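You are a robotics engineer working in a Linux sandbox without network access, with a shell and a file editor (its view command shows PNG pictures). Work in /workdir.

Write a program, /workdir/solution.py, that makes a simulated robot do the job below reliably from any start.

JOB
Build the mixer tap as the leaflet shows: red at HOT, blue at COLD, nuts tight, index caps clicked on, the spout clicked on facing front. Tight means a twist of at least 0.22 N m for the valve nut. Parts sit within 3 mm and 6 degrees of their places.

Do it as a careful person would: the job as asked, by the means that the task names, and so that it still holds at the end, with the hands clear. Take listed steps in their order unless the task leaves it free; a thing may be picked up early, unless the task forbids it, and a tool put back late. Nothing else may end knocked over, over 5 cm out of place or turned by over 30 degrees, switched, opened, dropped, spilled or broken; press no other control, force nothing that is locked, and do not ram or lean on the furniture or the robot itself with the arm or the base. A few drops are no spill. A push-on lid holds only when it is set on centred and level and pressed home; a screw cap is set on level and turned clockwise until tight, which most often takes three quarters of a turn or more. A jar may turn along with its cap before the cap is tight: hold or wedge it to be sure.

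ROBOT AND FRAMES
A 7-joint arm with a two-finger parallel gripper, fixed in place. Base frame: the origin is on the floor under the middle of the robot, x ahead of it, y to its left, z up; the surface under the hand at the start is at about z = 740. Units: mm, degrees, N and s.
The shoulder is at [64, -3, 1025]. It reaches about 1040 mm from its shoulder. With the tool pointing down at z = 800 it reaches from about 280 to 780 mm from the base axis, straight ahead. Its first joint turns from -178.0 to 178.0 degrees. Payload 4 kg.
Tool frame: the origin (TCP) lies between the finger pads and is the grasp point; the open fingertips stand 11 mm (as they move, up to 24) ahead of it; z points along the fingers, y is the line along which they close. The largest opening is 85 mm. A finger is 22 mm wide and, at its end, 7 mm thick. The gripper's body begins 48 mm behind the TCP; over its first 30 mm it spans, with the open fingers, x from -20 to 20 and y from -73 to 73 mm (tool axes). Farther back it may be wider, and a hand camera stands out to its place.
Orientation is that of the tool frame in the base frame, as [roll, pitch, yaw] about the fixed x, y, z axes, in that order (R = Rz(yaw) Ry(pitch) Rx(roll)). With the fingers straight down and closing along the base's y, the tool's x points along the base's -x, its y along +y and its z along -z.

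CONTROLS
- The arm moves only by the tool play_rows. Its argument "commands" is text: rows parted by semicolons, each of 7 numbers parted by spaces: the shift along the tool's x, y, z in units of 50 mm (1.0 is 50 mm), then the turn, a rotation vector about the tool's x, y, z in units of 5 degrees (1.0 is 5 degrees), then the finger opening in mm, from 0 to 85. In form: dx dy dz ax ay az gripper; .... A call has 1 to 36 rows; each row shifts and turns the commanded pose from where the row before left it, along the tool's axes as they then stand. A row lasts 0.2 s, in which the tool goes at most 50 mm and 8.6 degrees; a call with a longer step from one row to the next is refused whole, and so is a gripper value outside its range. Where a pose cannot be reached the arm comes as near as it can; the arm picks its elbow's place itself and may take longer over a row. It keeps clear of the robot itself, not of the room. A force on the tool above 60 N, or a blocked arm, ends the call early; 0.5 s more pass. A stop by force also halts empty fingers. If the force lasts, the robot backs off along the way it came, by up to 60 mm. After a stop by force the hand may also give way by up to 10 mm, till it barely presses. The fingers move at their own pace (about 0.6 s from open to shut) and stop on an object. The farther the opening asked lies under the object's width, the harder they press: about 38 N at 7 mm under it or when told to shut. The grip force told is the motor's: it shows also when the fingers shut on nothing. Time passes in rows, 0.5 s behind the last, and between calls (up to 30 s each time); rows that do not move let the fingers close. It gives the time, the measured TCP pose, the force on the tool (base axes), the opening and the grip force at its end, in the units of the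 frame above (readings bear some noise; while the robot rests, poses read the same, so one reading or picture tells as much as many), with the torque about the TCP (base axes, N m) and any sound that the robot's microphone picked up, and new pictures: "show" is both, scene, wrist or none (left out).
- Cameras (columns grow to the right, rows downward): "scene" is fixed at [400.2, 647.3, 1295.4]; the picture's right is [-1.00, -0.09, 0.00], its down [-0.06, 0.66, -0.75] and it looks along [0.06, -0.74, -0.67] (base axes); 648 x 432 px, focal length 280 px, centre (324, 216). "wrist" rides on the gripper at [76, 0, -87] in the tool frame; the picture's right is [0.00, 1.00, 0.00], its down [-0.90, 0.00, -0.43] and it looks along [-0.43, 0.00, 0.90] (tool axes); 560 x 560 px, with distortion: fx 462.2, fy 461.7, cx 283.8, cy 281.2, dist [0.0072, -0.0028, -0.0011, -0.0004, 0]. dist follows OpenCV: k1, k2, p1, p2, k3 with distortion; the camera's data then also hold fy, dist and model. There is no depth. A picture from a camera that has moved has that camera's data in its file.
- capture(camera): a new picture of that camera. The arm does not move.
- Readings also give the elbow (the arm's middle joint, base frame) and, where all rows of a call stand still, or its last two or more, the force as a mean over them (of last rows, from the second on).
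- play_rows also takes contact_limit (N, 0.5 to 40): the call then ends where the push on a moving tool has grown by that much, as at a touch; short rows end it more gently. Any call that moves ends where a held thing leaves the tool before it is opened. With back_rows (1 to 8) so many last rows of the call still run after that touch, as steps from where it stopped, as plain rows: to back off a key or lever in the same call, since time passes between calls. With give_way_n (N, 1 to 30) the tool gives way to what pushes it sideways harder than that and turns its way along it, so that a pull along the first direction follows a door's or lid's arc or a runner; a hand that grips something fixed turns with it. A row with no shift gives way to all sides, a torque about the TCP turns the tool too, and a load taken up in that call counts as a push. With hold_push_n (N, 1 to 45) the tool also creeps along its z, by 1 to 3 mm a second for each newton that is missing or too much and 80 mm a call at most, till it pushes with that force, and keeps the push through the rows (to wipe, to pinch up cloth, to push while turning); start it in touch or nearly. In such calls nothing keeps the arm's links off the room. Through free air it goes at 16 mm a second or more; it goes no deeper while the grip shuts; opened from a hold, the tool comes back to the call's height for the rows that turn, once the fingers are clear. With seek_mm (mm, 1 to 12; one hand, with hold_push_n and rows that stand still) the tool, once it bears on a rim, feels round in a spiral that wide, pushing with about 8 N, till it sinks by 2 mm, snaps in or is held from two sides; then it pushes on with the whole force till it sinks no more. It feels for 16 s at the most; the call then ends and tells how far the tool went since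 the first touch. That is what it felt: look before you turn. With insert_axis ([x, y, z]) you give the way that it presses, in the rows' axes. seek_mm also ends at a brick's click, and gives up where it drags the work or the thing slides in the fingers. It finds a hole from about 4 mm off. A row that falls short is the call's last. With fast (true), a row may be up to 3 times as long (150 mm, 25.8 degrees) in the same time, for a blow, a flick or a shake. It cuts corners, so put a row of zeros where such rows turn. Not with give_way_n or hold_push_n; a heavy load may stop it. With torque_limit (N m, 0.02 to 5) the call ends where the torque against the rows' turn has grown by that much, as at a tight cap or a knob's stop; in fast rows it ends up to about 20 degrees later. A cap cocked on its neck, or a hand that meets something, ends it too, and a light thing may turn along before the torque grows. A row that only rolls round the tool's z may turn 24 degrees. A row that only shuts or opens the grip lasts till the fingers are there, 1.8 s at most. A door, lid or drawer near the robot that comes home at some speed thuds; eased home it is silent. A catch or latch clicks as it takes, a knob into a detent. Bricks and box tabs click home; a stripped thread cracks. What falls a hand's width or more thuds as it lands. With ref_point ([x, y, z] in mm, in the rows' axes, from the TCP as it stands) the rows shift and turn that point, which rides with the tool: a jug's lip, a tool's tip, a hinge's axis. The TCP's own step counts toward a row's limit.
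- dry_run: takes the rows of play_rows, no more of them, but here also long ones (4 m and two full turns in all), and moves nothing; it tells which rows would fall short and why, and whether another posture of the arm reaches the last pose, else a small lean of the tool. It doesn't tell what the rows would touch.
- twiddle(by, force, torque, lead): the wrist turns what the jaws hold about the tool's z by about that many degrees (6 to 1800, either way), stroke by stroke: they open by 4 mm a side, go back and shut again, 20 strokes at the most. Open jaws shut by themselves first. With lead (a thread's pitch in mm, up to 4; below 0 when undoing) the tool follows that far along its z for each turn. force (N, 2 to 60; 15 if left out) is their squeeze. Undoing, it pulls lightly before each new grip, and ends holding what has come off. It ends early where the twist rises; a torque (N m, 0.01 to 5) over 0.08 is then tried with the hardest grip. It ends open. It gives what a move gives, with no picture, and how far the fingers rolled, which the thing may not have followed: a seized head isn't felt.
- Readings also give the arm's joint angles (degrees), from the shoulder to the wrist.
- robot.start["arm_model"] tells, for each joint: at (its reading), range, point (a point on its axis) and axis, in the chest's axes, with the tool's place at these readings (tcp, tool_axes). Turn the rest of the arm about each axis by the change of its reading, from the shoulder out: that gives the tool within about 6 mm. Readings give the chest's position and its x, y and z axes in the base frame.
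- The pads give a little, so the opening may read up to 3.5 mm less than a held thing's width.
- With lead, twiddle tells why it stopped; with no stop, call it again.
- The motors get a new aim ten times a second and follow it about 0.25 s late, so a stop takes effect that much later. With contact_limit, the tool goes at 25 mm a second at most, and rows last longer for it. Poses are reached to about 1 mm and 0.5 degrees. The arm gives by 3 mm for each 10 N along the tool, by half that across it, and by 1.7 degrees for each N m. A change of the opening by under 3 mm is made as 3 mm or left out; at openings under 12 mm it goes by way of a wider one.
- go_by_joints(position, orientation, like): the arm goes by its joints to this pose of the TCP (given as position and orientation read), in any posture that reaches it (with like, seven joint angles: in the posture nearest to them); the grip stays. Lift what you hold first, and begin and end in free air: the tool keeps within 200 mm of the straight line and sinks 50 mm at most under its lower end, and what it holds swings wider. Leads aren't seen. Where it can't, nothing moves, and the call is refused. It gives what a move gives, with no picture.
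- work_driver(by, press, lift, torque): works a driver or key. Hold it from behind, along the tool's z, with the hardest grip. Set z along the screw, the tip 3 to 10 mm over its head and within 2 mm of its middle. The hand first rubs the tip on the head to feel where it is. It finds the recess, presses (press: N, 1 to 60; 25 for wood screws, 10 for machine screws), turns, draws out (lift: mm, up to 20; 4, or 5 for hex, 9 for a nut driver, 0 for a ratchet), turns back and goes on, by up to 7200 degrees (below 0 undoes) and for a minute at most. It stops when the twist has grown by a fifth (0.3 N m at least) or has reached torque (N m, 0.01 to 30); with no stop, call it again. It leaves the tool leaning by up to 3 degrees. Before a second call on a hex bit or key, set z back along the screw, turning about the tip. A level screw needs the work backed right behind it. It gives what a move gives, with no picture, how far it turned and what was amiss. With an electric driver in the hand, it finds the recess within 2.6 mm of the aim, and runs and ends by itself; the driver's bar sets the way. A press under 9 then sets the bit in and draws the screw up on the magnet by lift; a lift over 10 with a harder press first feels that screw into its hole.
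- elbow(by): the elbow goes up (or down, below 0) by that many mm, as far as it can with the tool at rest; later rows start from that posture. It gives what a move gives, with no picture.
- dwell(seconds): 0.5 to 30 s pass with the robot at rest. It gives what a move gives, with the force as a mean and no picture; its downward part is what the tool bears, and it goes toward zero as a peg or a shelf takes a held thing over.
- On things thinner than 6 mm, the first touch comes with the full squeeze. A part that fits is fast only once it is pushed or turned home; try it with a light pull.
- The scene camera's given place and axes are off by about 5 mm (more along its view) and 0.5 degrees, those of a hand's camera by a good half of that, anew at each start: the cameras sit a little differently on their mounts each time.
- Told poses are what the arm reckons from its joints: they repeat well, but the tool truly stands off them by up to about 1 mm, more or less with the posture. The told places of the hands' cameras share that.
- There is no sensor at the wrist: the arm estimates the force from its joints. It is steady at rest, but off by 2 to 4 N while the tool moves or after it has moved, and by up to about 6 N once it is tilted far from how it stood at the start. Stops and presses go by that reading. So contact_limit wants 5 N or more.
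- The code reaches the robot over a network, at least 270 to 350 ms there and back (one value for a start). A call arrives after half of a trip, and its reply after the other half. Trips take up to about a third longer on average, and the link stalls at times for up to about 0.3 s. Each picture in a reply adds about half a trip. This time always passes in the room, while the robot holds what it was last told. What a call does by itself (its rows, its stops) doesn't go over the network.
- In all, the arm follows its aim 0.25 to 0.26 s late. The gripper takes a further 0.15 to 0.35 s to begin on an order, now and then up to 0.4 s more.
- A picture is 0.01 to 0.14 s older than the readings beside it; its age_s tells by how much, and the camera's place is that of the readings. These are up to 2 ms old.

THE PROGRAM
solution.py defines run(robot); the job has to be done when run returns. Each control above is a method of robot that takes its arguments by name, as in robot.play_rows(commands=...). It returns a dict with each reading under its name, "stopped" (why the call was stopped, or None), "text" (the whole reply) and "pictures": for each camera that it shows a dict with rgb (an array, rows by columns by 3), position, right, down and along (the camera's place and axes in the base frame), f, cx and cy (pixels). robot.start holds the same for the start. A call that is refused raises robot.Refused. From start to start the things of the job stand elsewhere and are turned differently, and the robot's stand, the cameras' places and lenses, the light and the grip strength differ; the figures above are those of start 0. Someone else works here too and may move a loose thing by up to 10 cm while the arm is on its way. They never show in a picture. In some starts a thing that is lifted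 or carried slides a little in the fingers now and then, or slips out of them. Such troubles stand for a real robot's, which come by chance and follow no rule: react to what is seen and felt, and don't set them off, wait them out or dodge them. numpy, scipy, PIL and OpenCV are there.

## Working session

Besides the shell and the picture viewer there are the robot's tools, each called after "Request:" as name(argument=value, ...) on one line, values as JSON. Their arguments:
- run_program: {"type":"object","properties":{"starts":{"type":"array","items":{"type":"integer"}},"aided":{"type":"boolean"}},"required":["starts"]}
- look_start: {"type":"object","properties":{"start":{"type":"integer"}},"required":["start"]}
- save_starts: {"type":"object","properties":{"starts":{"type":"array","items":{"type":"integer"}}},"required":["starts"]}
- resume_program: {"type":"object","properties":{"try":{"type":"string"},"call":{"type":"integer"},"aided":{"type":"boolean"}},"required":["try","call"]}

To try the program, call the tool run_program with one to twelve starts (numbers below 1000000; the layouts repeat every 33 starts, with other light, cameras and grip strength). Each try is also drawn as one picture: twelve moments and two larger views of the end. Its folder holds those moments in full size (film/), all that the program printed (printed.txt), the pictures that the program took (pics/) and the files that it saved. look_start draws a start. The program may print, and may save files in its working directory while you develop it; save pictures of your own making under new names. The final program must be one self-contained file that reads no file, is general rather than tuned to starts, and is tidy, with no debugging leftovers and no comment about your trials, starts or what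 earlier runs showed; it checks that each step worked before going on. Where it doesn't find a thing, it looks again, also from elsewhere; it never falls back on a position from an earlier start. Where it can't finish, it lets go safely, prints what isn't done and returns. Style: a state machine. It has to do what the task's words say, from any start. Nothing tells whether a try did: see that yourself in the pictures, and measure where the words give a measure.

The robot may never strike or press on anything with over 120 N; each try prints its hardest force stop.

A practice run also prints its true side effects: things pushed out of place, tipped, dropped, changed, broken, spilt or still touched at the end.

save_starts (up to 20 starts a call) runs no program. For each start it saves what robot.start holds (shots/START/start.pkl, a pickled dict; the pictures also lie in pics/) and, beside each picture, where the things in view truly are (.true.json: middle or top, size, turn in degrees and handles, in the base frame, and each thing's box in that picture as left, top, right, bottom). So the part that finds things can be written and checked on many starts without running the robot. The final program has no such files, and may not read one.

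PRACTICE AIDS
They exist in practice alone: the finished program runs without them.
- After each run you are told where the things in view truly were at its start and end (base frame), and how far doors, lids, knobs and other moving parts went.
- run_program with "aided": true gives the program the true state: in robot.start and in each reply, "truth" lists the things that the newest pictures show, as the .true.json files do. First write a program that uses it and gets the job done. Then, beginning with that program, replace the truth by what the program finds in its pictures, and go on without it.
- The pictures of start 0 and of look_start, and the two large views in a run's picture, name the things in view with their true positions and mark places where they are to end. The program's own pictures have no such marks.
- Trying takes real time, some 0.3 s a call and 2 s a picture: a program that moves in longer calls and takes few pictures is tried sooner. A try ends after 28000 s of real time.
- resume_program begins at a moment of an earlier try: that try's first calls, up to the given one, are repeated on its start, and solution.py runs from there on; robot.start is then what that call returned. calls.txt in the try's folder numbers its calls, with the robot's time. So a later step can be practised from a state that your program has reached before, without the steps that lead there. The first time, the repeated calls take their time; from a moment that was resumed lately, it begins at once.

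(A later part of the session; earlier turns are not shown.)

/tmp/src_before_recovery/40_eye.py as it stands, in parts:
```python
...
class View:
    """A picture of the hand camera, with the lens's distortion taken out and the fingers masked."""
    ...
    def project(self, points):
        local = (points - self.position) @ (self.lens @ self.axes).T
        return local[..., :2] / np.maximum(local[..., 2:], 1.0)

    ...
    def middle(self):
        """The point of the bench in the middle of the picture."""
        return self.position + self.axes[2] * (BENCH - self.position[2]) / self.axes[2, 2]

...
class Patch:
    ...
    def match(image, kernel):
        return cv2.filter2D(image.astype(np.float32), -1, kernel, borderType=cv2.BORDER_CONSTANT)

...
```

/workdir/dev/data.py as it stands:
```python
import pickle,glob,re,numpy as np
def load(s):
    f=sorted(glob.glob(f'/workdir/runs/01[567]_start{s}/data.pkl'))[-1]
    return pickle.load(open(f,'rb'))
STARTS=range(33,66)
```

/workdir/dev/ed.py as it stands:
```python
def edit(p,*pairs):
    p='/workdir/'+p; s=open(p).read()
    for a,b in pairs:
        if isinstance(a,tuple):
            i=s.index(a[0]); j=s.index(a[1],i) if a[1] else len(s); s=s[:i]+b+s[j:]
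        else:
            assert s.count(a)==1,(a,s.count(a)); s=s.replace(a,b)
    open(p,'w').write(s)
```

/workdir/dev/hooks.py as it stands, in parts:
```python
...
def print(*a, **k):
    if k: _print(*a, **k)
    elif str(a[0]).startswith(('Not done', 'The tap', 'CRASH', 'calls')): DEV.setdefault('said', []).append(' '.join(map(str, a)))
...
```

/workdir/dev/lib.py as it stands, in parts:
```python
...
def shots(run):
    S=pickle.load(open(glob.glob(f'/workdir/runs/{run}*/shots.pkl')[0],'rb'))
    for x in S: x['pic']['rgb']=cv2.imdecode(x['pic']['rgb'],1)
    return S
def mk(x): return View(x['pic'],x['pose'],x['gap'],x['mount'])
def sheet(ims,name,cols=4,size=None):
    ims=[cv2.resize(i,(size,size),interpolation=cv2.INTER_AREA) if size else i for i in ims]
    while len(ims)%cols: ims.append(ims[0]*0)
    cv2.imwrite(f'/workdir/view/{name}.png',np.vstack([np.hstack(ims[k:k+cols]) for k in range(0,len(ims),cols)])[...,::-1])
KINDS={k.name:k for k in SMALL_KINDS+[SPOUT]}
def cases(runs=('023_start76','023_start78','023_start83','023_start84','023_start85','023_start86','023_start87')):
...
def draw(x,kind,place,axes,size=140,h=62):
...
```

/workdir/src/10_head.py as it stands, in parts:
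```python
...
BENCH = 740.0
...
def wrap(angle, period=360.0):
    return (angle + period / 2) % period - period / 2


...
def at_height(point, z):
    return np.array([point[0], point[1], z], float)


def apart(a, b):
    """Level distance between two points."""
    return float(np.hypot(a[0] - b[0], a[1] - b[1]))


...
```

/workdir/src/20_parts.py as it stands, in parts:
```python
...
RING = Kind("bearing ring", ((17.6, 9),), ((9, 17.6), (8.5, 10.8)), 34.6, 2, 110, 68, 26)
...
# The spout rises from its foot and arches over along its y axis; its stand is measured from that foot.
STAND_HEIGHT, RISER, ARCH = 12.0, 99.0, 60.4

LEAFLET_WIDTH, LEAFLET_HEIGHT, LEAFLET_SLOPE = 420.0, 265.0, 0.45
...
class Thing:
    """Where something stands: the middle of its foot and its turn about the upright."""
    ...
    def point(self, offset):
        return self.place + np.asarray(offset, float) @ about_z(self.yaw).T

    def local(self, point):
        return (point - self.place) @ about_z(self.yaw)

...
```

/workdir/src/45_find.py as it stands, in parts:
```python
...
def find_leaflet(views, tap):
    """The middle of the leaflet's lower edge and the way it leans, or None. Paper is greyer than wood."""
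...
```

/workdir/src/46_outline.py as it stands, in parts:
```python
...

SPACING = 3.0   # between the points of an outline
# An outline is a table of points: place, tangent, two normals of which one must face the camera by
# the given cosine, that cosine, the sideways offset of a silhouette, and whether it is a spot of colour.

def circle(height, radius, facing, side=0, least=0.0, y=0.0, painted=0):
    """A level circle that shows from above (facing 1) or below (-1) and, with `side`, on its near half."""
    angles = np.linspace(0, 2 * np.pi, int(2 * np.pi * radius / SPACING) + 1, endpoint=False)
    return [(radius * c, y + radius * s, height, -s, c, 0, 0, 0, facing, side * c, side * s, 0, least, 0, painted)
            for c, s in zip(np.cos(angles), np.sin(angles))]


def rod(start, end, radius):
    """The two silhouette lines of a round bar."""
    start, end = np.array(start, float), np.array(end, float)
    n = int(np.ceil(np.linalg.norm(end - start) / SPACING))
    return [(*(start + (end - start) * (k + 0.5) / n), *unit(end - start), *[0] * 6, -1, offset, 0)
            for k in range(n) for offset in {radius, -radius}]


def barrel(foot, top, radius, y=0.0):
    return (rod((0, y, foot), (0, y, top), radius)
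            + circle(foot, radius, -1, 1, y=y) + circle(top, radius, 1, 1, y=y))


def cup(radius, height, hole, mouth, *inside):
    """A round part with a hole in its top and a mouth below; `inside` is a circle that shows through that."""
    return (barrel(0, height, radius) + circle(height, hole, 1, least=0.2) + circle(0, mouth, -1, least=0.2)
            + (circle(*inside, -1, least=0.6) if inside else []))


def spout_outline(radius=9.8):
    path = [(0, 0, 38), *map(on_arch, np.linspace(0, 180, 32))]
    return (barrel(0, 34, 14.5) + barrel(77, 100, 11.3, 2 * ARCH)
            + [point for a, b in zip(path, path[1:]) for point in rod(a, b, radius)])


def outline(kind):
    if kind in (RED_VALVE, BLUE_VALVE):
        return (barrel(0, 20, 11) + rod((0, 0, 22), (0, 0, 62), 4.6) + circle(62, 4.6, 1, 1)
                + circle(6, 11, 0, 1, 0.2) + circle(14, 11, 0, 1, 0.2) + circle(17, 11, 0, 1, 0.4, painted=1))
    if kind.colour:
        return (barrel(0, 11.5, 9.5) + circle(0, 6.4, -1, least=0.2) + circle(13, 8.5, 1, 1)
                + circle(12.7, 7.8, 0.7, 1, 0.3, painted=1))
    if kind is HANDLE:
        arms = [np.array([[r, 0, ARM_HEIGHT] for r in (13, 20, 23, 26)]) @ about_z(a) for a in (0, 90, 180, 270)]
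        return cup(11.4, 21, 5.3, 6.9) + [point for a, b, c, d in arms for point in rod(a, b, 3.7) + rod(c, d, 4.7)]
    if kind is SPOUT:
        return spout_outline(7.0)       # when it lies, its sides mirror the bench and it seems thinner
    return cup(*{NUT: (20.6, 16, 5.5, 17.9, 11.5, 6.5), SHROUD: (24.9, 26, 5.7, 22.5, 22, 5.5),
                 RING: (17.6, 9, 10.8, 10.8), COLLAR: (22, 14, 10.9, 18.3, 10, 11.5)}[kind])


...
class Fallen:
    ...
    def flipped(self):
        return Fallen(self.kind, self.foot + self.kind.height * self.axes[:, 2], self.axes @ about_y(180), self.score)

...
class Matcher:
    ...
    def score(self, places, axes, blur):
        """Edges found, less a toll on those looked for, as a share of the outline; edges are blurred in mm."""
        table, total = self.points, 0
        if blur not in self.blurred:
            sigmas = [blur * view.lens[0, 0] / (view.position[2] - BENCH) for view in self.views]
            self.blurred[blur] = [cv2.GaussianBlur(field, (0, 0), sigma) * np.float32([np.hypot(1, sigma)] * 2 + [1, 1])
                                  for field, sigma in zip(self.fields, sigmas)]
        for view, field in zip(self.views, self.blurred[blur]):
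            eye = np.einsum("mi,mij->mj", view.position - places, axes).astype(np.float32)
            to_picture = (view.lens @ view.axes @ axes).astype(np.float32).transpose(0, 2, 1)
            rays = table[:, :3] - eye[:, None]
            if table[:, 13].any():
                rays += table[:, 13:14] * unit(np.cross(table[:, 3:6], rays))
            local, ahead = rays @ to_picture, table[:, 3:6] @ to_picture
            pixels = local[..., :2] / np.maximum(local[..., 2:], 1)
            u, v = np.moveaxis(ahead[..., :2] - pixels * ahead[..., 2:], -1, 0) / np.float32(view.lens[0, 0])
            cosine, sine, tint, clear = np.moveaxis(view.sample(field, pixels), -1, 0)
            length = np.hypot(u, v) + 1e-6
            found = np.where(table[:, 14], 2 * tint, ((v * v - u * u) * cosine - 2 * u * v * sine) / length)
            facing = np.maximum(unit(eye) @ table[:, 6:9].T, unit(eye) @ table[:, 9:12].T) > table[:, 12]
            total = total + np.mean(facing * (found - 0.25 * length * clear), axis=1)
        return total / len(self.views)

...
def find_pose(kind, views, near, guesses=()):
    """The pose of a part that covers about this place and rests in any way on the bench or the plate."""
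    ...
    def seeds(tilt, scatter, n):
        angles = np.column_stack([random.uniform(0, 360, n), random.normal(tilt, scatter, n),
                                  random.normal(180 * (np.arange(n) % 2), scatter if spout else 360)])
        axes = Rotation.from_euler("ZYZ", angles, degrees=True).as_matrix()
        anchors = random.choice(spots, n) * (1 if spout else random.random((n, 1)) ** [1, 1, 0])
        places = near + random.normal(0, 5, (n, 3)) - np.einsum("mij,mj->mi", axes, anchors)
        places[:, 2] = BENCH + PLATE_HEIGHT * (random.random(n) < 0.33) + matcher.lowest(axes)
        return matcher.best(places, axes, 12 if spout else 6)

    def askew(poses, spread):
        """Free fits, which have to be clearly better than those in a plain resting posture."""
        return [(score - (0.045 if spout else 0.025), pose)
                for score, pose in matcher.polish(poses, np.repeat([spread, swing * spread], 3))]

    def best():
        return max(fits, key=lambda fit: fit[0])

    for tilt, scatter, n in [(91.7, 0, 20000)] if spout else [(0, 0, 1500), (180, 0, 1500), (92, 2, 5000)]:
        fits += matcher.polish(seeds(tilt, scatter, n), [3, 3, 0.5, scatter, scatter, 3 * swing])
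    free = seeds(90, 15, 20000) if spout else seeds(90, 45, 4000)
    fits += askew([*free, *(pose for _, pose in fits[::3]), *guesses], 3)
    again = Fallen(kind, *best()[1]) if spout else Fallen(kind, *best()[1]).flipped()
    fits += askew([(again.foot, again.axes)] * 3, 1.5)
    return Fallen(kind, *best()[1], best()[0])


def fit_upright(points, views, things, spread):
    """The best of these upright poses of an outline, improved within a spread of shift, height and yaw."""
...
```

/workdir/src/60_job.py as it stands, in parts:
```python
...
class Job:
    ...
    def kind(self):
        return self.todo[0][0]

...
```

View /workdir/view/s.png

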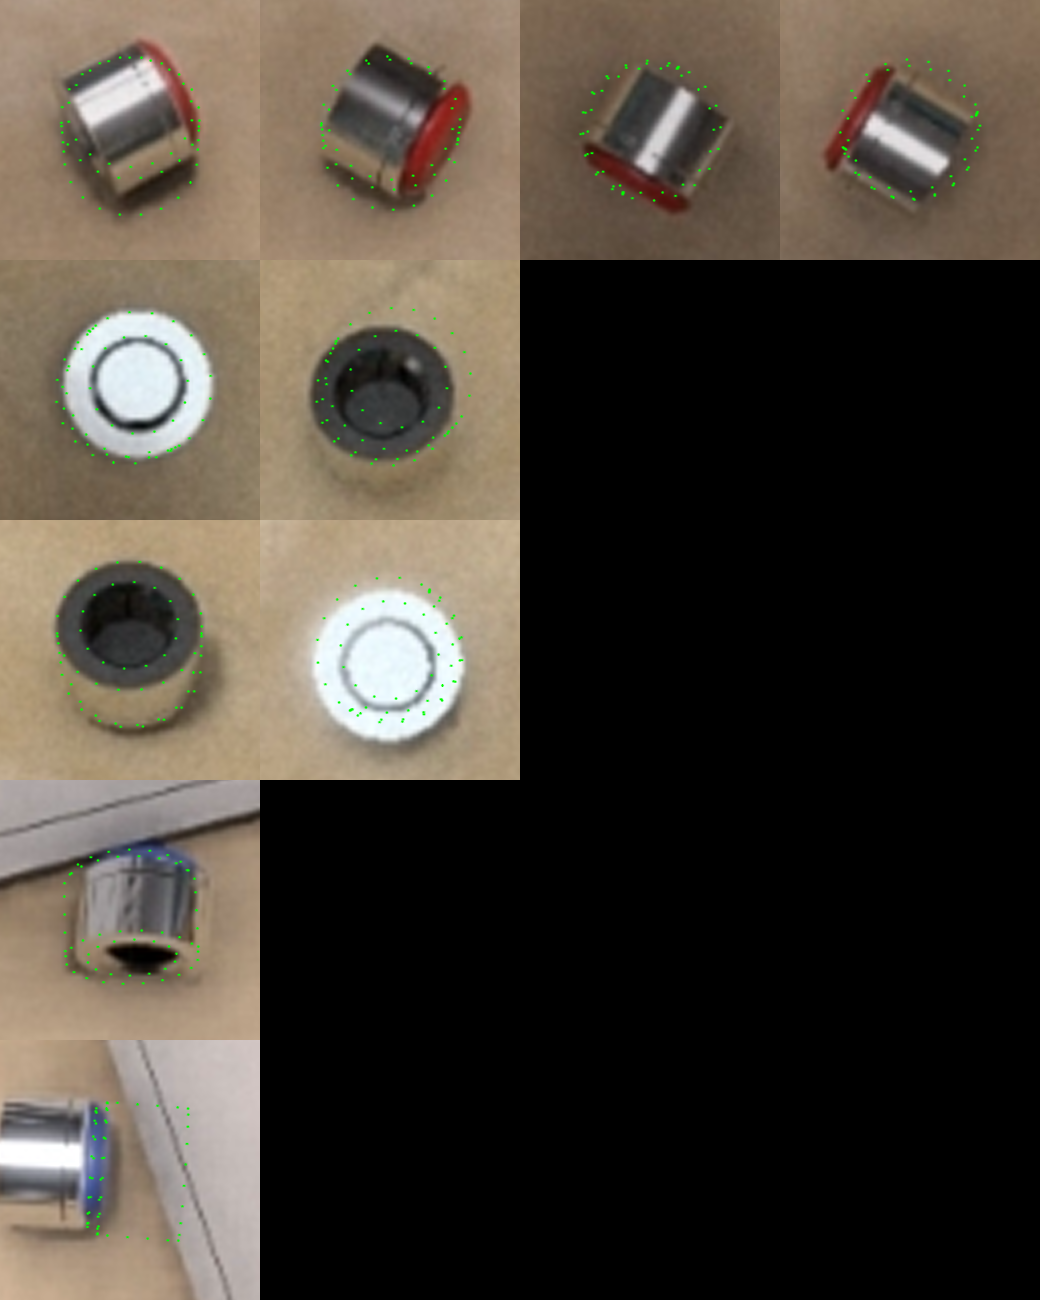

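```bash
cd /workdir; ls runs | sed 's/_start.*//' | uniq -c | tail -8; cat > dev/collect2.py <<'E'
exec(open('/workdir/dev/lib.py').read())
import re,os
out=[]
for d in sorted(glob.glob('/workdir/runs/0*')):
    r=os.path.basename(d)
    if r[:3]<'024' or not os.path.exists(d+'/shots.pkl'): continue
    S=pickle.load(open(d+'/shots.pkl','rb')); G=[]; on=False
    for l in open(d+'/log.txt'):
        if l[0]!=' ':
            on=l.startswith('EXAMINE')
            if on: G.append((' '.join(l.split()[1:-1]),[]))
        m=re.match(r'   #\d+ capture (\d+)',l)
        if on and m: G[-1][1].append(S[int(m[1])])
    seen=[]
    for name,g in G:
        if not g or not g[0]['truth']: continue
        v=View(dict(g[0]['pic'],rgb=cv2.imdecode(g[0]['pic']['rgb'],1)),g[0]['pose'],85,g[0]['mount'])
        T=[t for t in g[0]['truth'] if t['name'].endswith(name) and np.linalg.norm(v.project(np.array(t['centre'],float))-280)<70]
        if not T: continue
        t=T[0]; key=(name,round(t['centre'][0]/9),round(t['centre'][1]/9),round(t['tilt']/10))
        if key in seen: continue
        seen.append(key); out.append(dict(run=r,kind=name,t=t,shots=g))
for c in cases():
    for x in c['shots']: x['pic']['rgb']=cv2.imencode('.jpg',x['pic']['rgb'],[1,98])[1]
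    out.append(dict(c,kind=c['kind'].name))
pickle.dump(out,open('/workdir/dev/close.pkl','wb'))
import collections; print(collections.Counter((c['kind'],round(c['t']['tilt']/45)*45) for c in out)); print([len(c['shots']) for c in out]); print(out[-1]['t'])
E
python dev/collect2.py
```

```text
      2 020
      4 021
     12 022
      8 023
      4 024
      6 025
      1 026
      6 027
Counter({('spout', 90): 28, ('red valve', 90): 22, ('cross handle', 0): 17, ('red valve', 0): 11, ('valve nut', 180): 10, ('valve shroud', 0): 9, ('spout collar', 0): 9, ('cross handle', 180): 7, ('blue index cap', 180): 7, ('valve nut', 0): 6, ('red index cap', 180): 6, ('red index cap', 90): 5, ('blue valve', 90): 5, ('valve shroud', 180): 4, ('red index cap', 0): 4, ('valve nut', 90): 3, ('spout collar', 90): 3, ('valve shroud', 90): 3, ('bearing ring', 180): 3, ('spout collar', 180): 2, ('blue valve', 0): 2, ('blue index cap', 90): 2, ('blue index cap', 135): 1, ('valve shroud', 45): 1, ('bearing ring', 45): 1, ('valve nut', 45): 1, ('bearing ring', 0): 1})
[3, 3, 3, 4, 4, 4, 3, 4, 4, 4, 3, 4, 4, 3, 3, 4, 4, 4, 4, 3, 4, 3, 4, 3, 4, 4, 2, 4, 2, 2, 2, 3, 4, 3, 4, 4, 2, 2, 2, 2, 4, 3, 3, 2, 4, 2, 4, 4, 4, 2, 4, 3, 2, 2, 4, 4, 4, 4, 4, 4, 4, 3, 2, 4, 4, 4, 4, 4, 2, 3, 2, 4, 4, 4, 2, 2, 4, 2, 3, 4, 4, 4, 2, 4, 4, 4, 4, 4, 4, 4, 4, 3, 2, 4, 4, 2, 2, 2, 4, 4, 3, 4, 4, 4, 4, 4, 4, 3, 3, 3, 4, 2, 4, 4, 4, 4, 2, 2, 3, 3, 3, 3, 2, 4, 2, 3, 3, 3, 3, 1, 3, 3, 3, 3, 4, 3, 3, 3, 2, 4, 3, 4, 3, 3, 4, 3, 3, 4, 3, 3, 4, 4, 2, 4, 3, 3, 3, 2, 3, 4, 4, 3, 3, 4, 3, 3, 3, 3, 3, 2, 3, 2, 4]
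{'name': 'swan neck spout', 'centre': [753.0, 75.0, 757.0], 'size': [29.0, 147.0, 172.0], 'yaw': -108.0, 'tilt': 90, 'foot_top_z': [736.0, 778.0]}
```

```bash
cd /workdir; cat > dev/t18.py <<'E'
# python dev/t18.py KINDWORD [all]: pose errors on the recorded close looks
exec(open('/workdir/dev/lib.py').read())
from multiprocessing import Pool
C=[c for c in pickle.load(open('/workdir/dev/close.pkl','rb')) if any(w in c['kind'].split()[-1] for w in sys.argv[1].split(','))]
def one(i):
    cv2.setNumThreads(1)
    c=C[i]; kind=KINDS[c['kind']]; t=c['t']
    for x in c['shots']: x['pic']['rgb']=cv2.imdecode(x['pic']['rgb'],1)
    views=[mk(x) for x in c['shots']]; ctr=np.array(t['centre'],float)
    p=find_pose(kind,views,ctr+np.random.default_rng(i).normal(0,2,3))
    if kind is RING and abs(p.tilt-t['tilt'])>90: p=p.flipped()
    e=p.foot+p.axes[:,2]*max(t['size'][2],kind.height)/2-ctr
    bad=np.linalg.norm(e)>2 or abs(p.tilt-t['tilt'])>7
    return bad,np.linalg.norm(e),f"{i} {c['run']} {kind.name} n{len(views)} true {t['tilt']} z{t['foot_top_z'][0]:.0f} found {p.tilt:.0f} err {e.round(1)} S {p.score:.2f}",[draw(x,kind,p.foot,p.axes,200,1.9*max(kind.height,2*kind.shape[0][0])) for x in c['shots'][:3]]
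R=Pool(2).map(one,range(len(C)))
for b,e,s,_ in R:
    if b or len(sys.argv)>2: print('BAD' if b else '   ',s)
print(sum(r[0] for r in R),'of',len(R),'median',np.median([r[1] for r in R]).round(2))
ims=[im for r in R if r[0] for im in (r[3]+[r[3][0]*0]*2)[:3]][:36]
if ims: sheet(ims,'s',6)
E
export OMP_NUM_THREADS=1 OPENBLAS_NUM_THREADS=1; time python dev/t18.py cap all
```

```text
BAD 0 027_start115 red index cap n4 true 180 z740 found 171 err [ 0.1 -1.8  1.5] S 0.14
BAD 1 027_start115 red index cap n4 true 86 z736 found 0 err [-0.6 -1.3 -3.2] S 0.05
    2 027_start115 red index cap n4 true 0 z740 found 0 err [-0.3 -1.2 -1.5] S 0.33
BAD 3 027_start115 blue index cap n4 true 180 z740 found 180 err [ 0.1 -1.7 -2.5] S 0.14
BAD 4 027_start115 blue index cap n4 true 180 z740 found 180 err [-1.2 -1.4 -2.3] S 0.13
BAD 5 027_start115 blue index cap n4 true 180 z740 found 180 err [-0.6 -1.4 -2.3] S 0.14
BAD 6 027_start116 red index cap n4 true 86 z736 found 0 err [ 0.7  1.2 -1.1] S 0.10
    7 027_start118 red index cap n4 true 180 z740 found 180 err [-1.3  0.2 -0.1] S 0.21
BAD 8 027_start118 red index cap n4 true 86 z736 found 0 err [-2.1 -0.  -2.9] S 0.05
    9 027_start118 red index cap n4 true 0 z740 found 0 err [-0.5 -0.1 -1. ] S 0.46
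    10 027_start119 red index cap n4 true 0 z740 found 0 err [ 0.2 -1.2 -0.1] S 0.45
BAD 11 027_start119 red index cap n4 true 180 z740 found 172 err [ 0.5 -0.5  0.1] S 0.18
    12 027_start119 red index cap n4 true 86 z736 found 83 err [ 0.8 -0.7  0. ] S 0.16
    13 027_start119 red index cap n4 true 0 z740 found 0 err [-0.3 -0.6 -0.1] S 0.47
    14 027_start119 blue index cap n2 true 86 z736 found 83 err [-0.2 -0.6  0.1] S 0.14
BAD 15 027_start119 blue index cap n2 true 137 z736 found 168 err [-2.2 -1.3 -3.8] S 0.14
    16 023_start78 blue index cap n3 true 180 z740 found 180 err [ 0.6  0.2 -0.1] S 0.20
    17 023_start83 red index cap n4 true 180 z740 found 180 err [ 0.1 -0.7 -0. ] S 0.17
    18 023_start83 blue index cap n3 true 180 z740 found 180 err [ 0.5 -0.7  0.2] S 0.20
    19 023_start84 red index cap n3 true 180 z740 found 180 err [ 0.5  1.3 -0. ] S 0.21
    20 023_start84 blue index cap n3 true 180 z740 found 180 err [0.5 0.6 0.2] S 0.22
    21 023_start86 red index cap n3 true 87 z737 found 85 err [-0.5 -0.3 -0.1] S 0.16
    22 023_start86 blue index cap n4 true 180 z740 found 180 err [-0.1 -0.2  0.8] S 0.18
    23 023_start87 red index cap n3 true 180 z740 found 180 err [ 0.3 -0.3 -0.7] S 0.19
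    24 023_start87 blue index cap n2 true 86 z736 found 85 err [ 0.  -1.   1.3] S 0.25
9 of 25 median 1.19
real	0m13.912s
user	0m26.131s
sys	0m0.565s
```

```bash
cd /workdir; export OMP_NUM_THREADS=1 OPENBLAS_NUM_THREADS=1; python dev/t18.py valve,nut,shroud,handle,ring,collar > /tmp/base.txt; cat /tmp/base.txt; cp src/46_outline.py /tmp/46_old.py
python - <<'E'
exec(open('/workdir/dev/ed.py').read())
edit('src/46_outline.py',
("""        return (barrel(0, 11.5, 9.5) + circle(0, 6.4, -1, least=0.2) + circle(13, 8.5, 1, 1)
                + circle(12.7, 7.8, 0.7, 1, 0.3, painted=1))""",
"""        return (cup(9.5, 12, 0, 5.9, 9, 5.9) + rod((0, 0, 0), (0, 0, 11), 6.8)
                + circle(13, 7.8, 2, 1, 0.75, painted=1) + circle(14.4, 3, 2, 1, 0.75, painted=1))"""),
("2 * tint, ((v","2.5 * tint - 0.5 * clear, ((v"))
E
python dev/t18.py cap all
```

```text
BAD 18 024_start91 red valve n3 true 80 z737 found 83 err [-0.1  0.5 -2.8] S 0.23
BAD 29 025_start93 red valve n3 true 90 z739 found 91 err [ 0.9 -1.1 -1.5] S 0.27
BAD 36 025_start93 spout collar n4 true 0 z740 found 0 err [ 0.9 -1.2 -1.5] S 0.19
BAD 45 025_start95 red valve n4 true 90 z740 found 90 err [-0.1  1.4 -1.5] S 0.26
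BAD 56 025_start97 red valve n4 true 90 z736 found 95 err [ 0.5 -0.5 -2. ] S 0.24
BAD 62 027_start115 valve shroud n2 true 168 z738 found 172 err [-1.1  1.  -3. ] S 0.20
BAD 65 027_start116 blue valve n3 true 90 z738 found 89 err [ 1.7  0.2 -1.1] S 0.28
BAD 87 023_start78 valve shroud n3 true 25 z738 found 15 err [ 3.6 -1.6 -1.2] S 0.08
BAD 101 023_start84 valve nut n3 true 45 z745 found 0 err [ 0.9  2.7 -9.9] S 0.05
BAD 107 023_start86 spout collar n3 true 90 z733 found 95 err [ 1.7 -1.2 -0.1] S 0.07
10 of 120 median 1.12
    0 027_start115 red index cap n4 true 180 z740 found 180 err [-0.1 -0.6  0.7] S 0.11
BAD 1 027_start115 red index cap n4 true 86 z736 found 88 err [ 0.9 -2.2 -0.4] S 0.13
    2 027_start115 red index cap n4 true 0 z740 found 0 err [ 0.1 -0.5 -1.5] S 0.35
    3 027_start115 blue index cap n4 true 180 z740 found 180 err [ 0.2 -1.5 -0.6] S 0.14
    4 027_start115 blue index cap n4 true 180 z740 found 180 err [-1.1 -1.2 -0. ] S 0.11
    5 027_start115 blue index cap n4 true 180 z740 found 180 err [-0.5 -1.4 -0.6] S 0.10
    6 027_start116 red index cap n4 true 86 z736 found 84 err [-0.2  1.8  0.7] S 0.13
    7 027_start118 red index cap n4 true 180 z740 found 180 err [-1.6 -0.   0.6] S 0.20
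    8 027_start118 red index cap n4 true 86 z736 found 85 err [-1.5 -0.5  0.1] S 0.13
    9 027_start118 red index cap n4 true 0 z740 found 0 err [-0.5 -0.1 -1.3] S 0.46
    10 027_start119 red index cap n4 true 0 z740 found 0 err [ 0.1 -1.3 -0.4] S 0.44
    11 027_start119 red index cap n4 true 180 z740 found 180 err [-0.3 -1.3  0.7] S 0.16
    12 027_start119 red index cap n4 true 86 z736 found 85 err [ 0.1 -0.7  0.8] S 0.15
    13 027_start119 red index cap n4 true 0 z740 found 0 err [-0.3 -0.7 -0.5] S 0.46
    14 027_start119 blue index cap n2 true 86 z736 found 85 err [-0.8 -0.5  1.3] S 0.15
BAD 15 027_start119 blue index cap n2 true 137 z736 found 180 err [-3.2 -1.2 -4.1] S 0.10
    16 023_start78 blue index cap n3 true 180 z740 found 180 err [0.5 0.3 0.6] S 0.18
    17 023_start83 red index cap n4 true 180 z740 found 180 err [-0.2 -0.7 -0.3] S 0.13
    18 023_start83 blue index cap n3 true 180 z740 found 180 err [ 0.5 -0.7  0.8] S 0.18
    19 023_start84 red index cap n3 true 180 z740 found 180 err [0.5 1.3 0.4] S 0.18
    20 023_start84 blue index cap n3 true 180 z740 found 180 err [0.6 0.8 0.7] S 0.18
    21 023_start86 red index cap n3 true 87 z737 found 86 err [ 0.  -0.3  0.8] S 0.14
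BAD 22 023_start86 blue index cap n4 true 180 z740 found 164 err [ 0.1 -2.1  0.3] S 0.15
    23 023_start87 red index cap n3 true 180 z740 found 180 err [ 0.3 -0.3 -0.5] S 0.18
BAD 24 023_start87 blue index cap n2 true 86 z736 found 94 err [ 0.9 -1.1  1.1] S 0.30
4 of 25 median 1.5
```

```bash
cd /workdir; export OMP_NUM_THREADS=1 OPENBLAS_NUM_THREADS=1; sed -i 's/\[3, 3, 0.5, scatter, scatter, 3 \* swing\]/[3, 3, 0.1 + 0.4 * spout, scatter, scatter, 3 * swing]/' src/46_outline.py; python dev/t18.py cap,valve,nut,shroud,handle,ring,collar
```

```text
BAD 18 024_start91 red valve n3 true 80 z737 found 83 err [-0.3  0.7 -2.9] S 0.23
BAD 62 027_start115 valve shroud n2 true 168 z738 found 172 err [-1.1  1.  -3. ] S 0.20
BAD 63 027_start115 valve shroud n4 true 90 z729 found 91 err [1.8 3.  1.2] S 0.05
BAD 66 027_start115 red index cap n4 true 86 z736 found 88 err [ 0.7 -2.3  0.7] S 0.13
BAD 79 027_start118 valve shroud n3 true 90 z729 found 92 err [-2.1  0.5  1. ] S 0.08
BAD 87 027_start119 valve nut n4 true 90 z735 found 92 err [-0.3 -1.9  0.8] S 0.12
BAD 94 027_start119 blue index cap n2 true 137 z736 found 180 err [-4.  -1.5 -2.8] S 0.09
BAD 99 023_start76 spout collar n2 true 180 z740 found 179 err [-1.5 -0.1  1.8] S 0.35
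BAD 103 023_start78 valve shroud n3 true 25 z738 found 155 err [ 0.  -0.6  0.7] S 0.09
BAD 128 023_start86 spout collar n3 true 90 z733 found 95 err [ 1.6 -1.2  0.2] S 0.07
10 of 145 median 0.93
```

```bash
cd /workdir; export OMP_NUM_THREADS=1 OPENBLAS_NUM_THREADS=1; python dev/t18.py nut,shroud,handle,ring,collar all | awk '{for(i=1;i<=NF;i++) if($i=="true") t=$(i+1); if(t>20 && t<170) print}' ; python - <<'E'
exec(open('/workdir/dev/ed.py').read())
edit('src/46_outline.py',
("""        return (cup(9.5, 12, 0, 5.9, 9, 5.9) + rod((0, 0, 0), (0, 0, 11), 6.8)
                + circle(13, 7.8, 2, 1, 0.75, painted=1) + circle(14.4, 3, 2, 1, 0.75, painted=1))""",
"""        return (cup(9.5, 12, 0, 5.9, 9, 5.9)
                + circle(13, 7.8, 2, 1, 0.75, painted=1) + circle(14.4, 3, 2, 1, 0.75, painted=1))"""),
("""    return (barrel(0, height, radius) + circle(height, hole, 1, least=0.2) + circle(0, mouth, -1, least=0.2)
""","""    return (barrel(0, height, radius) + rod((0, 0, 0), (0, 0, height), MIRROR * radius)
            + circle(height, hole, 1, least=0.2) + circle(0, mouth, -1, least=0.2)
"""),
("SPACING = 3.0   # between the points of an outline\n","SPACING = 3.0   # between the points of an outline\nMIRROR = 0.71   # the sides of a shiny bar that lies mirror the bench, so it seems thinner by this much\n"),
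("        return spout_outline(7.0)       # when it lies, its sides mirror the bench and it seems thinner","        return spout_outline(MIRROR * TUBE)"),
("def spout_outline(radius=9.8):","def spout_outline(radius=TUBE):"))
edit('src/20_parts.py',("STAND_HEIGHT, RISER, ARCH = 12.0, 99.0, 60.4","STAND_HEIGHT, RISER, ARCH, TUBE = 12.0, 99.0, 60.4, 9.8"))
E
echo; python dev/t18.py nut,shroud,handle,ring,collar all | awk '{for(i=1;i<=NF;i++) if($i=="true") t=$(i+1); if(t>20 && t<170 || /BAD|median/) print}'
```

```text
    4 024_start89 valve nut n4 true 90 z732 found 92 err [-0.   0.  -0.6] S 0.15
    13 025_start92 spout collar n2 true 90 z738 found 90 err [0.3 0.2 0.3] S 0.08
    21 025_start94 valve nut n4 true 90 z735 found 88 err [0.8 0.5 0.1] S 0.12
BAD 37 027_start115 valve shroud n2 true 168 z738 found 172 err [-1.1  0.9 -3.1] S 0.20
BAD 38 027_start115 valve shroud n4 true 90 z729 found 91 err [1.3 1.7 1.3] S 0.05
    45 027_start118 valve shroud n3 true 90 z729 found 87 err [-1.1 -1.3  0.9] S 0.08
    50 027_start119 valve nut n4 true 90 z735 found 92 err [-0.2 -1.9  0.6] S 0.12
    56 023_start78 valve shroud n3 true 25 z738 found 25 err [-0.  -0.5  0.4] S 0.18
    66 023_start84 bearing ring n4 true 25 z737 found 25 err [0.3 0.8 0.4] S 0.33
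    67 023_start84 valve nut n3 true 45 z745 found 45 err [ 0.2  1.1 -1.4] S 0.18
BAD 70 023_start86 spout collar n3 true 90 z733 found 95 err [ 1.6 -1.2  0.4] S 0.07
    75 023_start87 spout collar n3 true 90 z742 found 90 err [0.1 0.6 1. ] S 0.09
    79 023_start87 valve shroud n2 true 90 z731 found 90 err [ 0.6 -0.2  0.1] S 0.16
4 of 80 median 0.93

    4 024_start89 valve nut n4 true 90 z732 found 89 err [ 0.5  0.5 -0.2] S 0.15
    13 025_start92 spout collar n2 true 90 z738 found 90 err [ 0.5 -0.  -0.3] S 0.08
    21 025_start94 valve nut n4 true 90 z735 found 92 err [-0.4  1.1  0.5] S 0.11
BAD 37 027_start115 valve shroud n2 true 168 z738 found 170 err [-1.   1.3 -2.2] S 0.17
BAD 38 027_start115 valve shroud n4 true 90 z729 found 91 err [1.3 1.7 1.2] S 0.05
BAD 45 027_start118 valve shroud n3 true 90 z729 found 92 err [-2.1  0.4  1.1] S 0.08
    50 027_start119 valve nut n4 true 90 z735 found 92 err [-0.3 -1.8  0.8] S 0.11
BAD 53 023_start76 spout collar n2 true 180 z740 found 179 err [-1.5 -0.   1.8] S 0.33
BAD 56 023_start78 valve shroud n3 true 25 z738 found 15 err [ 3.6 -1.6 -0.2] S 0.06
    66 023_start84 bearing ring n4 true 25 z737 found 24 err [0.2 0.8 0.3] S 0.31
    67 023_start84 valve nut n3 true 45 z745 found 45 err [ 0.3  1.  -1.1] S 0.15
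BAD 70 023_start86 spout collar n3 true 90 z733 found 95 err [ 1.7 -1.2  0.5] S 0.06
    75 023_start87 spout collar n3 true 90 z742 found 90 err [0.2 0.5 0.9] S 0.09
    79 023_start87 valve shroud n2 true 90 z731 found 91 err [ 0.7 -0.1  0.3] S 0.12
6 of 80 median 0.99
```

```bash
cd /workdir; export OMP_NUM_THREADS=1 OPENBLAS_NUM_THREADS=1; python - <<'E'
exec(open('/workdir/dev/ed.py').read())
edit('src/46_outline.py',
("""        return (cup(9.5, 12, 0, 5.9, 9, 5.9)
""","""        return (cup(9.5, 12, 0, 5.9, 9, 5.9) + rod((0, 0, 0), (0, 0, 11), MIRROR * 9.5)
"""),
("""    return (barrel(0, height, radius) + rod((0, 0, 0), (0, 0, height), MIRROR * radius)
            + circle(height, hole, 1, least=0.2) + circle(0, mouth, -1, least=0.2)
""","""    return (barrel(0, height, radius) + circle(height, hole, 1, least=0.2) + circle(0, mouth, -1, least=0.2)
"""),
("seeds(90, 45, 4000)","seeds(90, 50, 12000)"),
("12 if spout else 6)","12 if n > 10000 else 6)"))
E
sed -i 's/bad=np.linalg.norm(e)>2 or/bad=p.score<0.085 or np.linalg.norm(e)>2 or/; s/1.9\*max/1.25*max/' dev/t18.py; time python dev/t18.py nut,shroud,collar
```

```text
BAD 7 025_start92 spout collar n2 true 90 z738 found 101 err [-8.9 -4.7  0.3] S -0.00
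BAD 20 027_start115 valve shroud n2 true 168 z738 found 172 err [-1.1  0.8 -3. ] S 0.20
BAD 21 027_start115 valve shroud n4 true 90 z729 found 85 err [3.2 0.9 1.2] S 0.03
BAD 28 027_start118 valve shroud n3 true 90 z729 found 87 err [-1.1 -1.3  1. ] S 0.08
BAD 31 027_start119 valve nut n4 true 90 z735 found 92 err [-0.4 -1.9  0.9] S 0.12
BAD 34 023_start76 spout collar n2 true 180 z740 found 179 err [-1.5  0.   1.8] S 0.35
BAD 36 023_start78 valve nut n3 true 0 z740 found 0 err [ 0.8 -0.7 -0.2] S 0.05
BAD 44 023_start86 spout collar n3 true 90 z733 found 95 err [ 1.8 -1.2 -0. ] S 0.07
8 of 51 median 1.03
real	1m3.918s
user	1m58.208s
sys	0m1.088s
```

View /workdir/view/s.png

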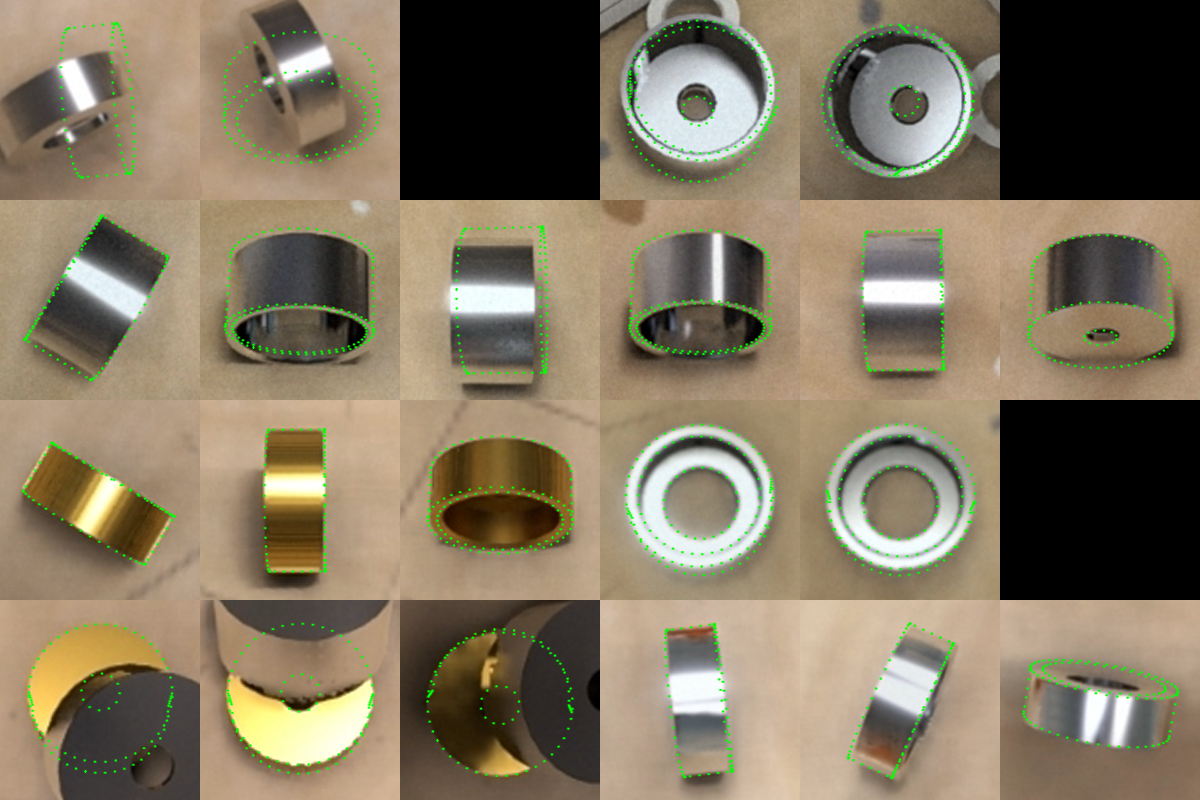

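```bash
cd /workdir; export OMP_NUM_THREADS=1 OPENBLAS_NUM_THREADS=1; sed -i 's/(92, 2, 5000)/(92, 2, 15000)/' src/46_outline.py; time python dev/t18.py cap,valve,nut,shroud,handle,ring,collar; cat dev/t_hard.py dev/t11.py dev/t_rec.py; ls shots | wc -l; python - <<'E'
import json,glob
f=sorted(glob.glob('/workdir/shots/33/*.true.json')+glob.glob('/workdir/shots/33/pics/*.true.json'))
print(f)
for t in json.load(open(f[0])) if isinstance(json.load(open(f[0])),list) else json.load(open(f[0])).get('things',[]):
    if 'leaf' in t['name'] or 'stand' in t['name']: print(t)
E
```

```text
BAD 0 024_start88 red valve n3 true 83 z736 found 86 err [ 1.5  0.2 -1.9] S 0.23
BAD 13 024_start89 cross handle n3 true 0 z740 found 0 err [0.4 0.8 0.5] S 0.02
BAD 62 027_start115 valve shroud n2 true 168 z738 found 172 err [-1.1  1.  -3. ] S 0.20
BAD 63 027_start115 valve shroud n4 true 90 z729 found 91 err [1.4 1.6 1.3] S 0.05
BAD 66 027_start115 red index cap n4 true 86 z736 found 88 err [ 0.7 -2.3  0.6] S 0.13
BAD 79 027_start118 valve shroud n3 true 90 z729 found 87 err [-1.2 -1.2  0.9] S 0.08
BAD 87 027_start119 valve nut n4 true 90 z735 found 92 err [-0.3 -1.8  0.8] S 0.12
BAD 94 027_start119 blue index cap n2 true 137 z736 found 180 err [-4.  -1.5 -2.8] S 0.09
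BAD 99 023_start76 spout collar n2 true 180 z740 found 179 err [-1.4 -0.1  1.8] S 0.35
BAD 102 023_start78 valve nut n3 true 0 z740 found 0 err [ 0.8 -0.7 -0.4] S 0.05
BAD 128 023_start86 spout collar n3 true 90 z733 found 95 err [ 1.7 -1.2  0. ] S 0.07
BAD 134 023_start86 blue index cap n4 true 180 z740 found 163 err [-0.1 -2.2  0.4] S 0.15
12 of 145 median 0.93
import sys,time,glob; sys.path.insert(0,'dev')
exec(''.join(open(f).read() for f in sorted(glob.glob('src/[1-5]*.py'))))
from data import *
def world(s):
    d=load(s); st=pickle.load(open(f'shots/{s-33}/start.pkl','rb')); arm=Kinematics(st)
    w=World(); w.tap=Thing(d['B'],d['yaw']); w.stand=Thing(w.tap.point([125,-125,12]),d["yaw"],SPOUT)
    L=[t for t in d['T'] if t['name']=='leaflet'][0]; w.leaflet=Thing(Thing(at_height(L['centre'],BENCH),L['yaw']+90).point([-96,0,0]),L['yaw']+90)
    K={k.name:k for k in SMALL_KINDS}
    w.loose=strongest([Thing(at_height(t['centre'],BENCH),t['yaw'],K[t['name']],1) for t in d['T'] if t['name'] in K])+[w.stand]
    return d,arm,w
if __name__=='__main__':
  for s in (44,57,41):
    d,arm,w=world(s)
    print(s,'tap',w.tap.place.round(),w.tap.yaw,'stand',w.stand.place.round(),'leaflet',w.leaflet.place.round(),round(w.leaflet.yaw))
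    for p in w.loose: print('   ',p.kind.name,p.place.round(),round(p.yaw))
import sys; sys.path.insert(0,'/workdir/dev')
exec(open('/workdir/dev/t_hard.py').read().split('if __name__')[0])
def show(w,arm,f):
    P=Planner(arm,w); t=time.time()
    for k in range(3):
        g=P.pick(f); print('pick',g and (g[0],g[1].lean),'grasp',f.tilt<5 and bool(P.grasp(Thing(f.foot,bearing(f.axes[:,0]),f.kind),'hot')))
        if g: break
        r=P.drag(f); print('  drag',r and (r[0][0].round(),Rotation.from_matrix(r[0][1]).as_euler('xyz',degrees=True).round(),r[1].round()),'%.1fs'%(time.time()-t))
        if not r: break
        f.foot=f.foot+r[1]
d,arm,w=world(55); w.stand=Thing(np.array([725,12,752.]),180,SPOUT); w.loose=[w.stand]; w.fitted=[w.seated(k,st) for k,st in STEPS[:7]]
show(w,arm,Fallen(HANDLE,np.array([688,47,740.]),about_z(-168)))
show(w,arm,Fallen(RED_CAP,np.array([675,0,740.]),about_z(-168)))
show(w,arm,Fallen(RING,np.array([565,60,752.]),about_z(-168)))
show(w,arm,Fallen(RED_CAP,np.array([590,65,752.]),about_z(-168)))
d,arm,w=world(58); w.loose=[w.stand]
show(w,arm,Fallen(COLLAR,np.array([1035.5,5.6,754]),about_y(180)))
import sys; sys.path.insert(0,'/workdir/dev')
exec(open('/workdir/dev/t_hard.py').read().split('if __name__')[0])
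rng=np.random.default_rng(int(sys.argv[1]))
for n in range(int(sys.argv[2])):
    s=rng.integers(33,66); d,arm,w=world(s); P=Planner(arm,w)
    kind,tilt=[(RED_VALVE,90),(RED_VALVE,98),(NUT,180),(NUT,90),(SHROUD,180),(SHROUD,90),(HANDLE,180),(RED_CAP,180),(RED_CAP,90),(COLLAR,180),(RING,90),(SPOUT,91.7)][n%12]
    own=[p for p in w.loose if p.kind is kind][0]; w.loose.remove(own)
    if kind is SPOUT: w.loose=[]; w.fitted=[w.seated(k,st) for k,st in STEPS[:12]]
    while 1:
        f=Fallen(kind,np.zeros(3),about_z(rng.uniform(0,360))@about_y(tilt)@about_z(180*rng.integers(2)))
        t=rng.random(); spot=at_height(t*own.place+(1-t)*w.tap.place+rng.normal(0,50,3),BENCH)
        f.foot=spot-at_height(f.waist,f.spots[:,2].min())
        if clearance([(np.zeros(3),np.eye(3))],np.column_stack([f.spots,np.zeros(len(f.spots))]),w.blocks())>1: break
    out='%d %-8s %3d at %s:'%(s,kind.name[-8:],tilt,np.round(w.tap.local(spot)[:2])); t0=time.time()
    for k in range(4):
        g=P.pick(f)
        if not g: out+=' NO PICK'; break
        strokes,hold,pose=g; depth=(pose[0]+fingertip(kind.girth)*pose[1][:,2]-f.waist)@pose[1][:,2]
        out+=' [%d L%d hand %.0f d%.0f'%(strokes,hold.lean,np.degrees(np.arcsin(pose[1][2,0])),depth)
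        if kind is SPOUT and not strokes: out+='] fit'; break
        try: f,pose=P.site(hold,f.foot,'hot')
        except Trouble: out+=' NO SITE'; break
        out+=' -> tilt %.0f hand %.0f]'%(f.tilt,np.degrees(np.arcsin(pose[1][2,0])))
        if f.tilt<1 or kind is HANDLE and f.tilt<80: break
    print(out,'%.0fs'%(time.time()-t0))
35
['/workdir/shots/33/pics/000_scene.true.json', '/workdir/shots/33/pics/000_wrist.true.json']
real	3m15.856s
user	6m9.068s
sys	0m3.042s
```

```bash
cd /workdir; export OMP_NUM_THREADS=1 OPENBLAS_NUM_THREADS=1; cat > dev/t19.py <<'E'
exec(open('/workdir/dev/lib.py').read())
import os
for d in sorted(glob.glob('/workdir/runs/02[4-7]*')):
    r=os.path.basename(d)
    if not os.path.exists(d+'/shots.pkl'): continue
    S=shots(r); V=[x for x in S if x['state']=='survey'][:8]
    if not V or not V[0]['truth']: continue
    L=[t for x in V for t in x['truth'] if t['name']=='leaflet'][0]; last=S[-1]; tap=Thing(*last['tap'])
    true=Thing(Thing(at_height(L['centre'],BENCH),L['yaw']+90).point([-96,0,0]),L['yaw']+90)
    out=r+str(L['size'])
    for m in (np.zeros(6),last['mount']):
        l=find_leaflet([View(x['pic'],x['pose'],x['gap'],m) for x in V],tap)
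        out+='  %s %.1f'%(true.local(l.place)[:2].round(1),wrap(l.yaw-true.yaw))
    print(out)
E
python dev/t19.py
```

```text
024_start88[420.0, 193.0, 265.0]  [2.8 4.4] -1.0  [2.8 4.4] -1.0
024_start89[420.0, 193.0, 265.0]  [ 7.1 -9.2] -0.0  [ 1.3 -5.9] -2.0
024_start90[420.0, 193.0, 265.0]  [ 3.6 -7.8] 2.1  [ 0.6 -7.6] 1.1
024_start91[420.0, 193.0, 265.0]  [  3.5 -11. ] 1.9  [ 2.9 -6.3] -1.1
025_start92[420.0, 193.0, 265.0]  [  1.5 -11.7] 2.0  [-3.2 -2.8] 0.0
025_start93[420.0, 193.0, 265.0]  [ 3.7 -3.4] -1.1  [ 5.2 -7.9] -0.1
025_start94[420.0, 193.0, 265.0]  [ 5.7 -3.2] -2.0  [ 8.5 -6.4] 0.0
025_start95[420.0, 193.0, 265.0]  [8.5 2.2] -0.0  [ 1.5 -9.2] 1.0
025_start96[420.0, 193.0, 265.0]  [ 8.2 -3.3] -2.0  [ 2.2 -3.6] -2.0
025_start97[420.0, 193.0, 265.0]  [ 1.9 -6.5] -2.0  [ 3.3 -4.9] -1.0
027_start115[420.0, 193.0, 265.0]  [-1.8 -7.6] -0.1  [ 5.2 -7.8] -0.1
027_start116[420.0, 193.0, 265.0]  [  5.2 -11.6] 2.0  [ 2.3 -9.5] -0.0
027_start117[420.0, 193.0, 265.0]  [  0.2 -12.6] 0.9  [ 3.1 -9.5] -0.1
027_start118[420.0, 193.0, 265.0]  [ 7.  -9.5] 0.9  [ 4.  -9.3] 0.9
027_start119[420.0, 193.0, 265.0]  [1.7 0.2] -1.0  [ 1.9 -1.3] -1.0
027_start98[420.0, 193.0, 265.0]  [-1.   0.5] -1.1  [ 1.7 -5.7] -1.1
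```

```bash
cd /workdir; export OMP_NUM_THREADS=1 OPENBLAS_NUM_THREADS=1; cat > dev/t19.py <<'E'
exec(open('/workdir/dev/lib.py').read())
import os
def refine(views,l):
    corners=[(LEAFLET_SLOPE*z,y,z) for y,z in ((-210,120),(-210,0),(210,0),(210,120))]
    pts=[p for a,b in zip(corners,corners[1:]) for p in rod(a,b,0)]
    things=[Thing(l.point([x,y,0]),l.yaw+a) for x in range(-12,13,2) for y in range(-15,16,3) for a in np.arange(-3,3.1,0.5)]
    return fit_upright(pts,views,things,(1.5,0,0.4))
ims=[]
for d in sorted(glob.glob('/workdir/runs/02[4-7]*')):
    r=os.path.basename(d)
    if not os.path.exists(d+'/shots.pkl'): continue
    S=shots(r); V=[x for x in S if x['state']=='survey'][:8]
    if not V or not V[0]['truth']: continue
    L=[t for x in V for t in x['truth'] if t['name']=='leaflet'][0]; last=S[-1]; tap=Thing(*last['tap'])
    true=Thing(Thing(at_height(L['centre'],BENCH),L['yaw']+90).point([-96,0,0]),L['yaw']+90)
    views=[View(x['pic'],x['pose'],x['gap'],last['mount']) for x in V]
    l=find_leaflet(views,tap); m=refine(views,l)
    print(r,*['  %s %.1f'%(true.local(l.place)[:2].round(1),wrap(l.yaw-true.yaw)) for l in (l,m)],'%.2f'%m.score)
    if len(ims)<4:
        k=int(np.argmin([apart(v.middle(),m.place) for v in views])); im=V[k]['pic']['rgb'].copy()
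        for q in views[k].project(m.point([(0,y,0) for y in range(-210,211,20)]+[(0.45*z,y,z) for y in (-210,210) for z in range(0,200,20)])): cv2.circle(im,tuple(np.round(q).astype(int).tolist()),1,(0,255,0),-1)
        ims.append(im)
sheet(ims,'s',2)
E
python dev/t19.py
```

```text
024_start88   [2.8 4.4] -1.0   [0.7 0.1] 0.4 0.10
024_start89   [ 1.3 -5.9] -2.0   [0.9 0.6] -0.3 0.12
024_start90   [ 0.6 -7.6] 1.1   [-1.   0.9] 0.2 0.10
024_start91   [ 2.9 -6.3] -1.1   [-0.4 -0.2] 0.5 0.10
025_start92   [-3.2 -2.8] 0.0   [ 0.5 -0.7] 0.6 0.13
025_start93   [ 5.2 -7.9] -0.1   [ 0.1 -1.3] -0.2 0.10
025_start94   [ 8.5 -6.4] 0.0   [0.8 0.6] -0.3 0.11
025_start95   [ 1.5 -9.2] 1.0   [0.1 0.8] -0.3 0.13
025_start96   [ 2.2 -3.6] -2.0   [ 0.8 -0.6] -0.4 0.10
025_start97   [ 3.3 -4.9] -1.0   [1.  0.6] -0.3 0.11
027_start115   [ 5.2 -7.8] -0.1   [ 0.1 -1.8] -0.2 0.11
027_start116   [ 2.3 -9.5] -0.0   [ 0.6 -0.6] -0.5 0.11
027_start117   [ 3.1 -9.5] -0.1   [ 0.1 -3.4] 0.4 0.12
027_start118   [ 4.  -9.3] 0.9   [-0.3  0.7] -0.4 0.11
027_start119   [ 1.9 -1.3] -1.0   [ 0.7 -0.8] 0.2 0.10
027_start98   [ 1.7 -5.7] -1.1   [-0.4 -0.5] -0.0 0.12
```

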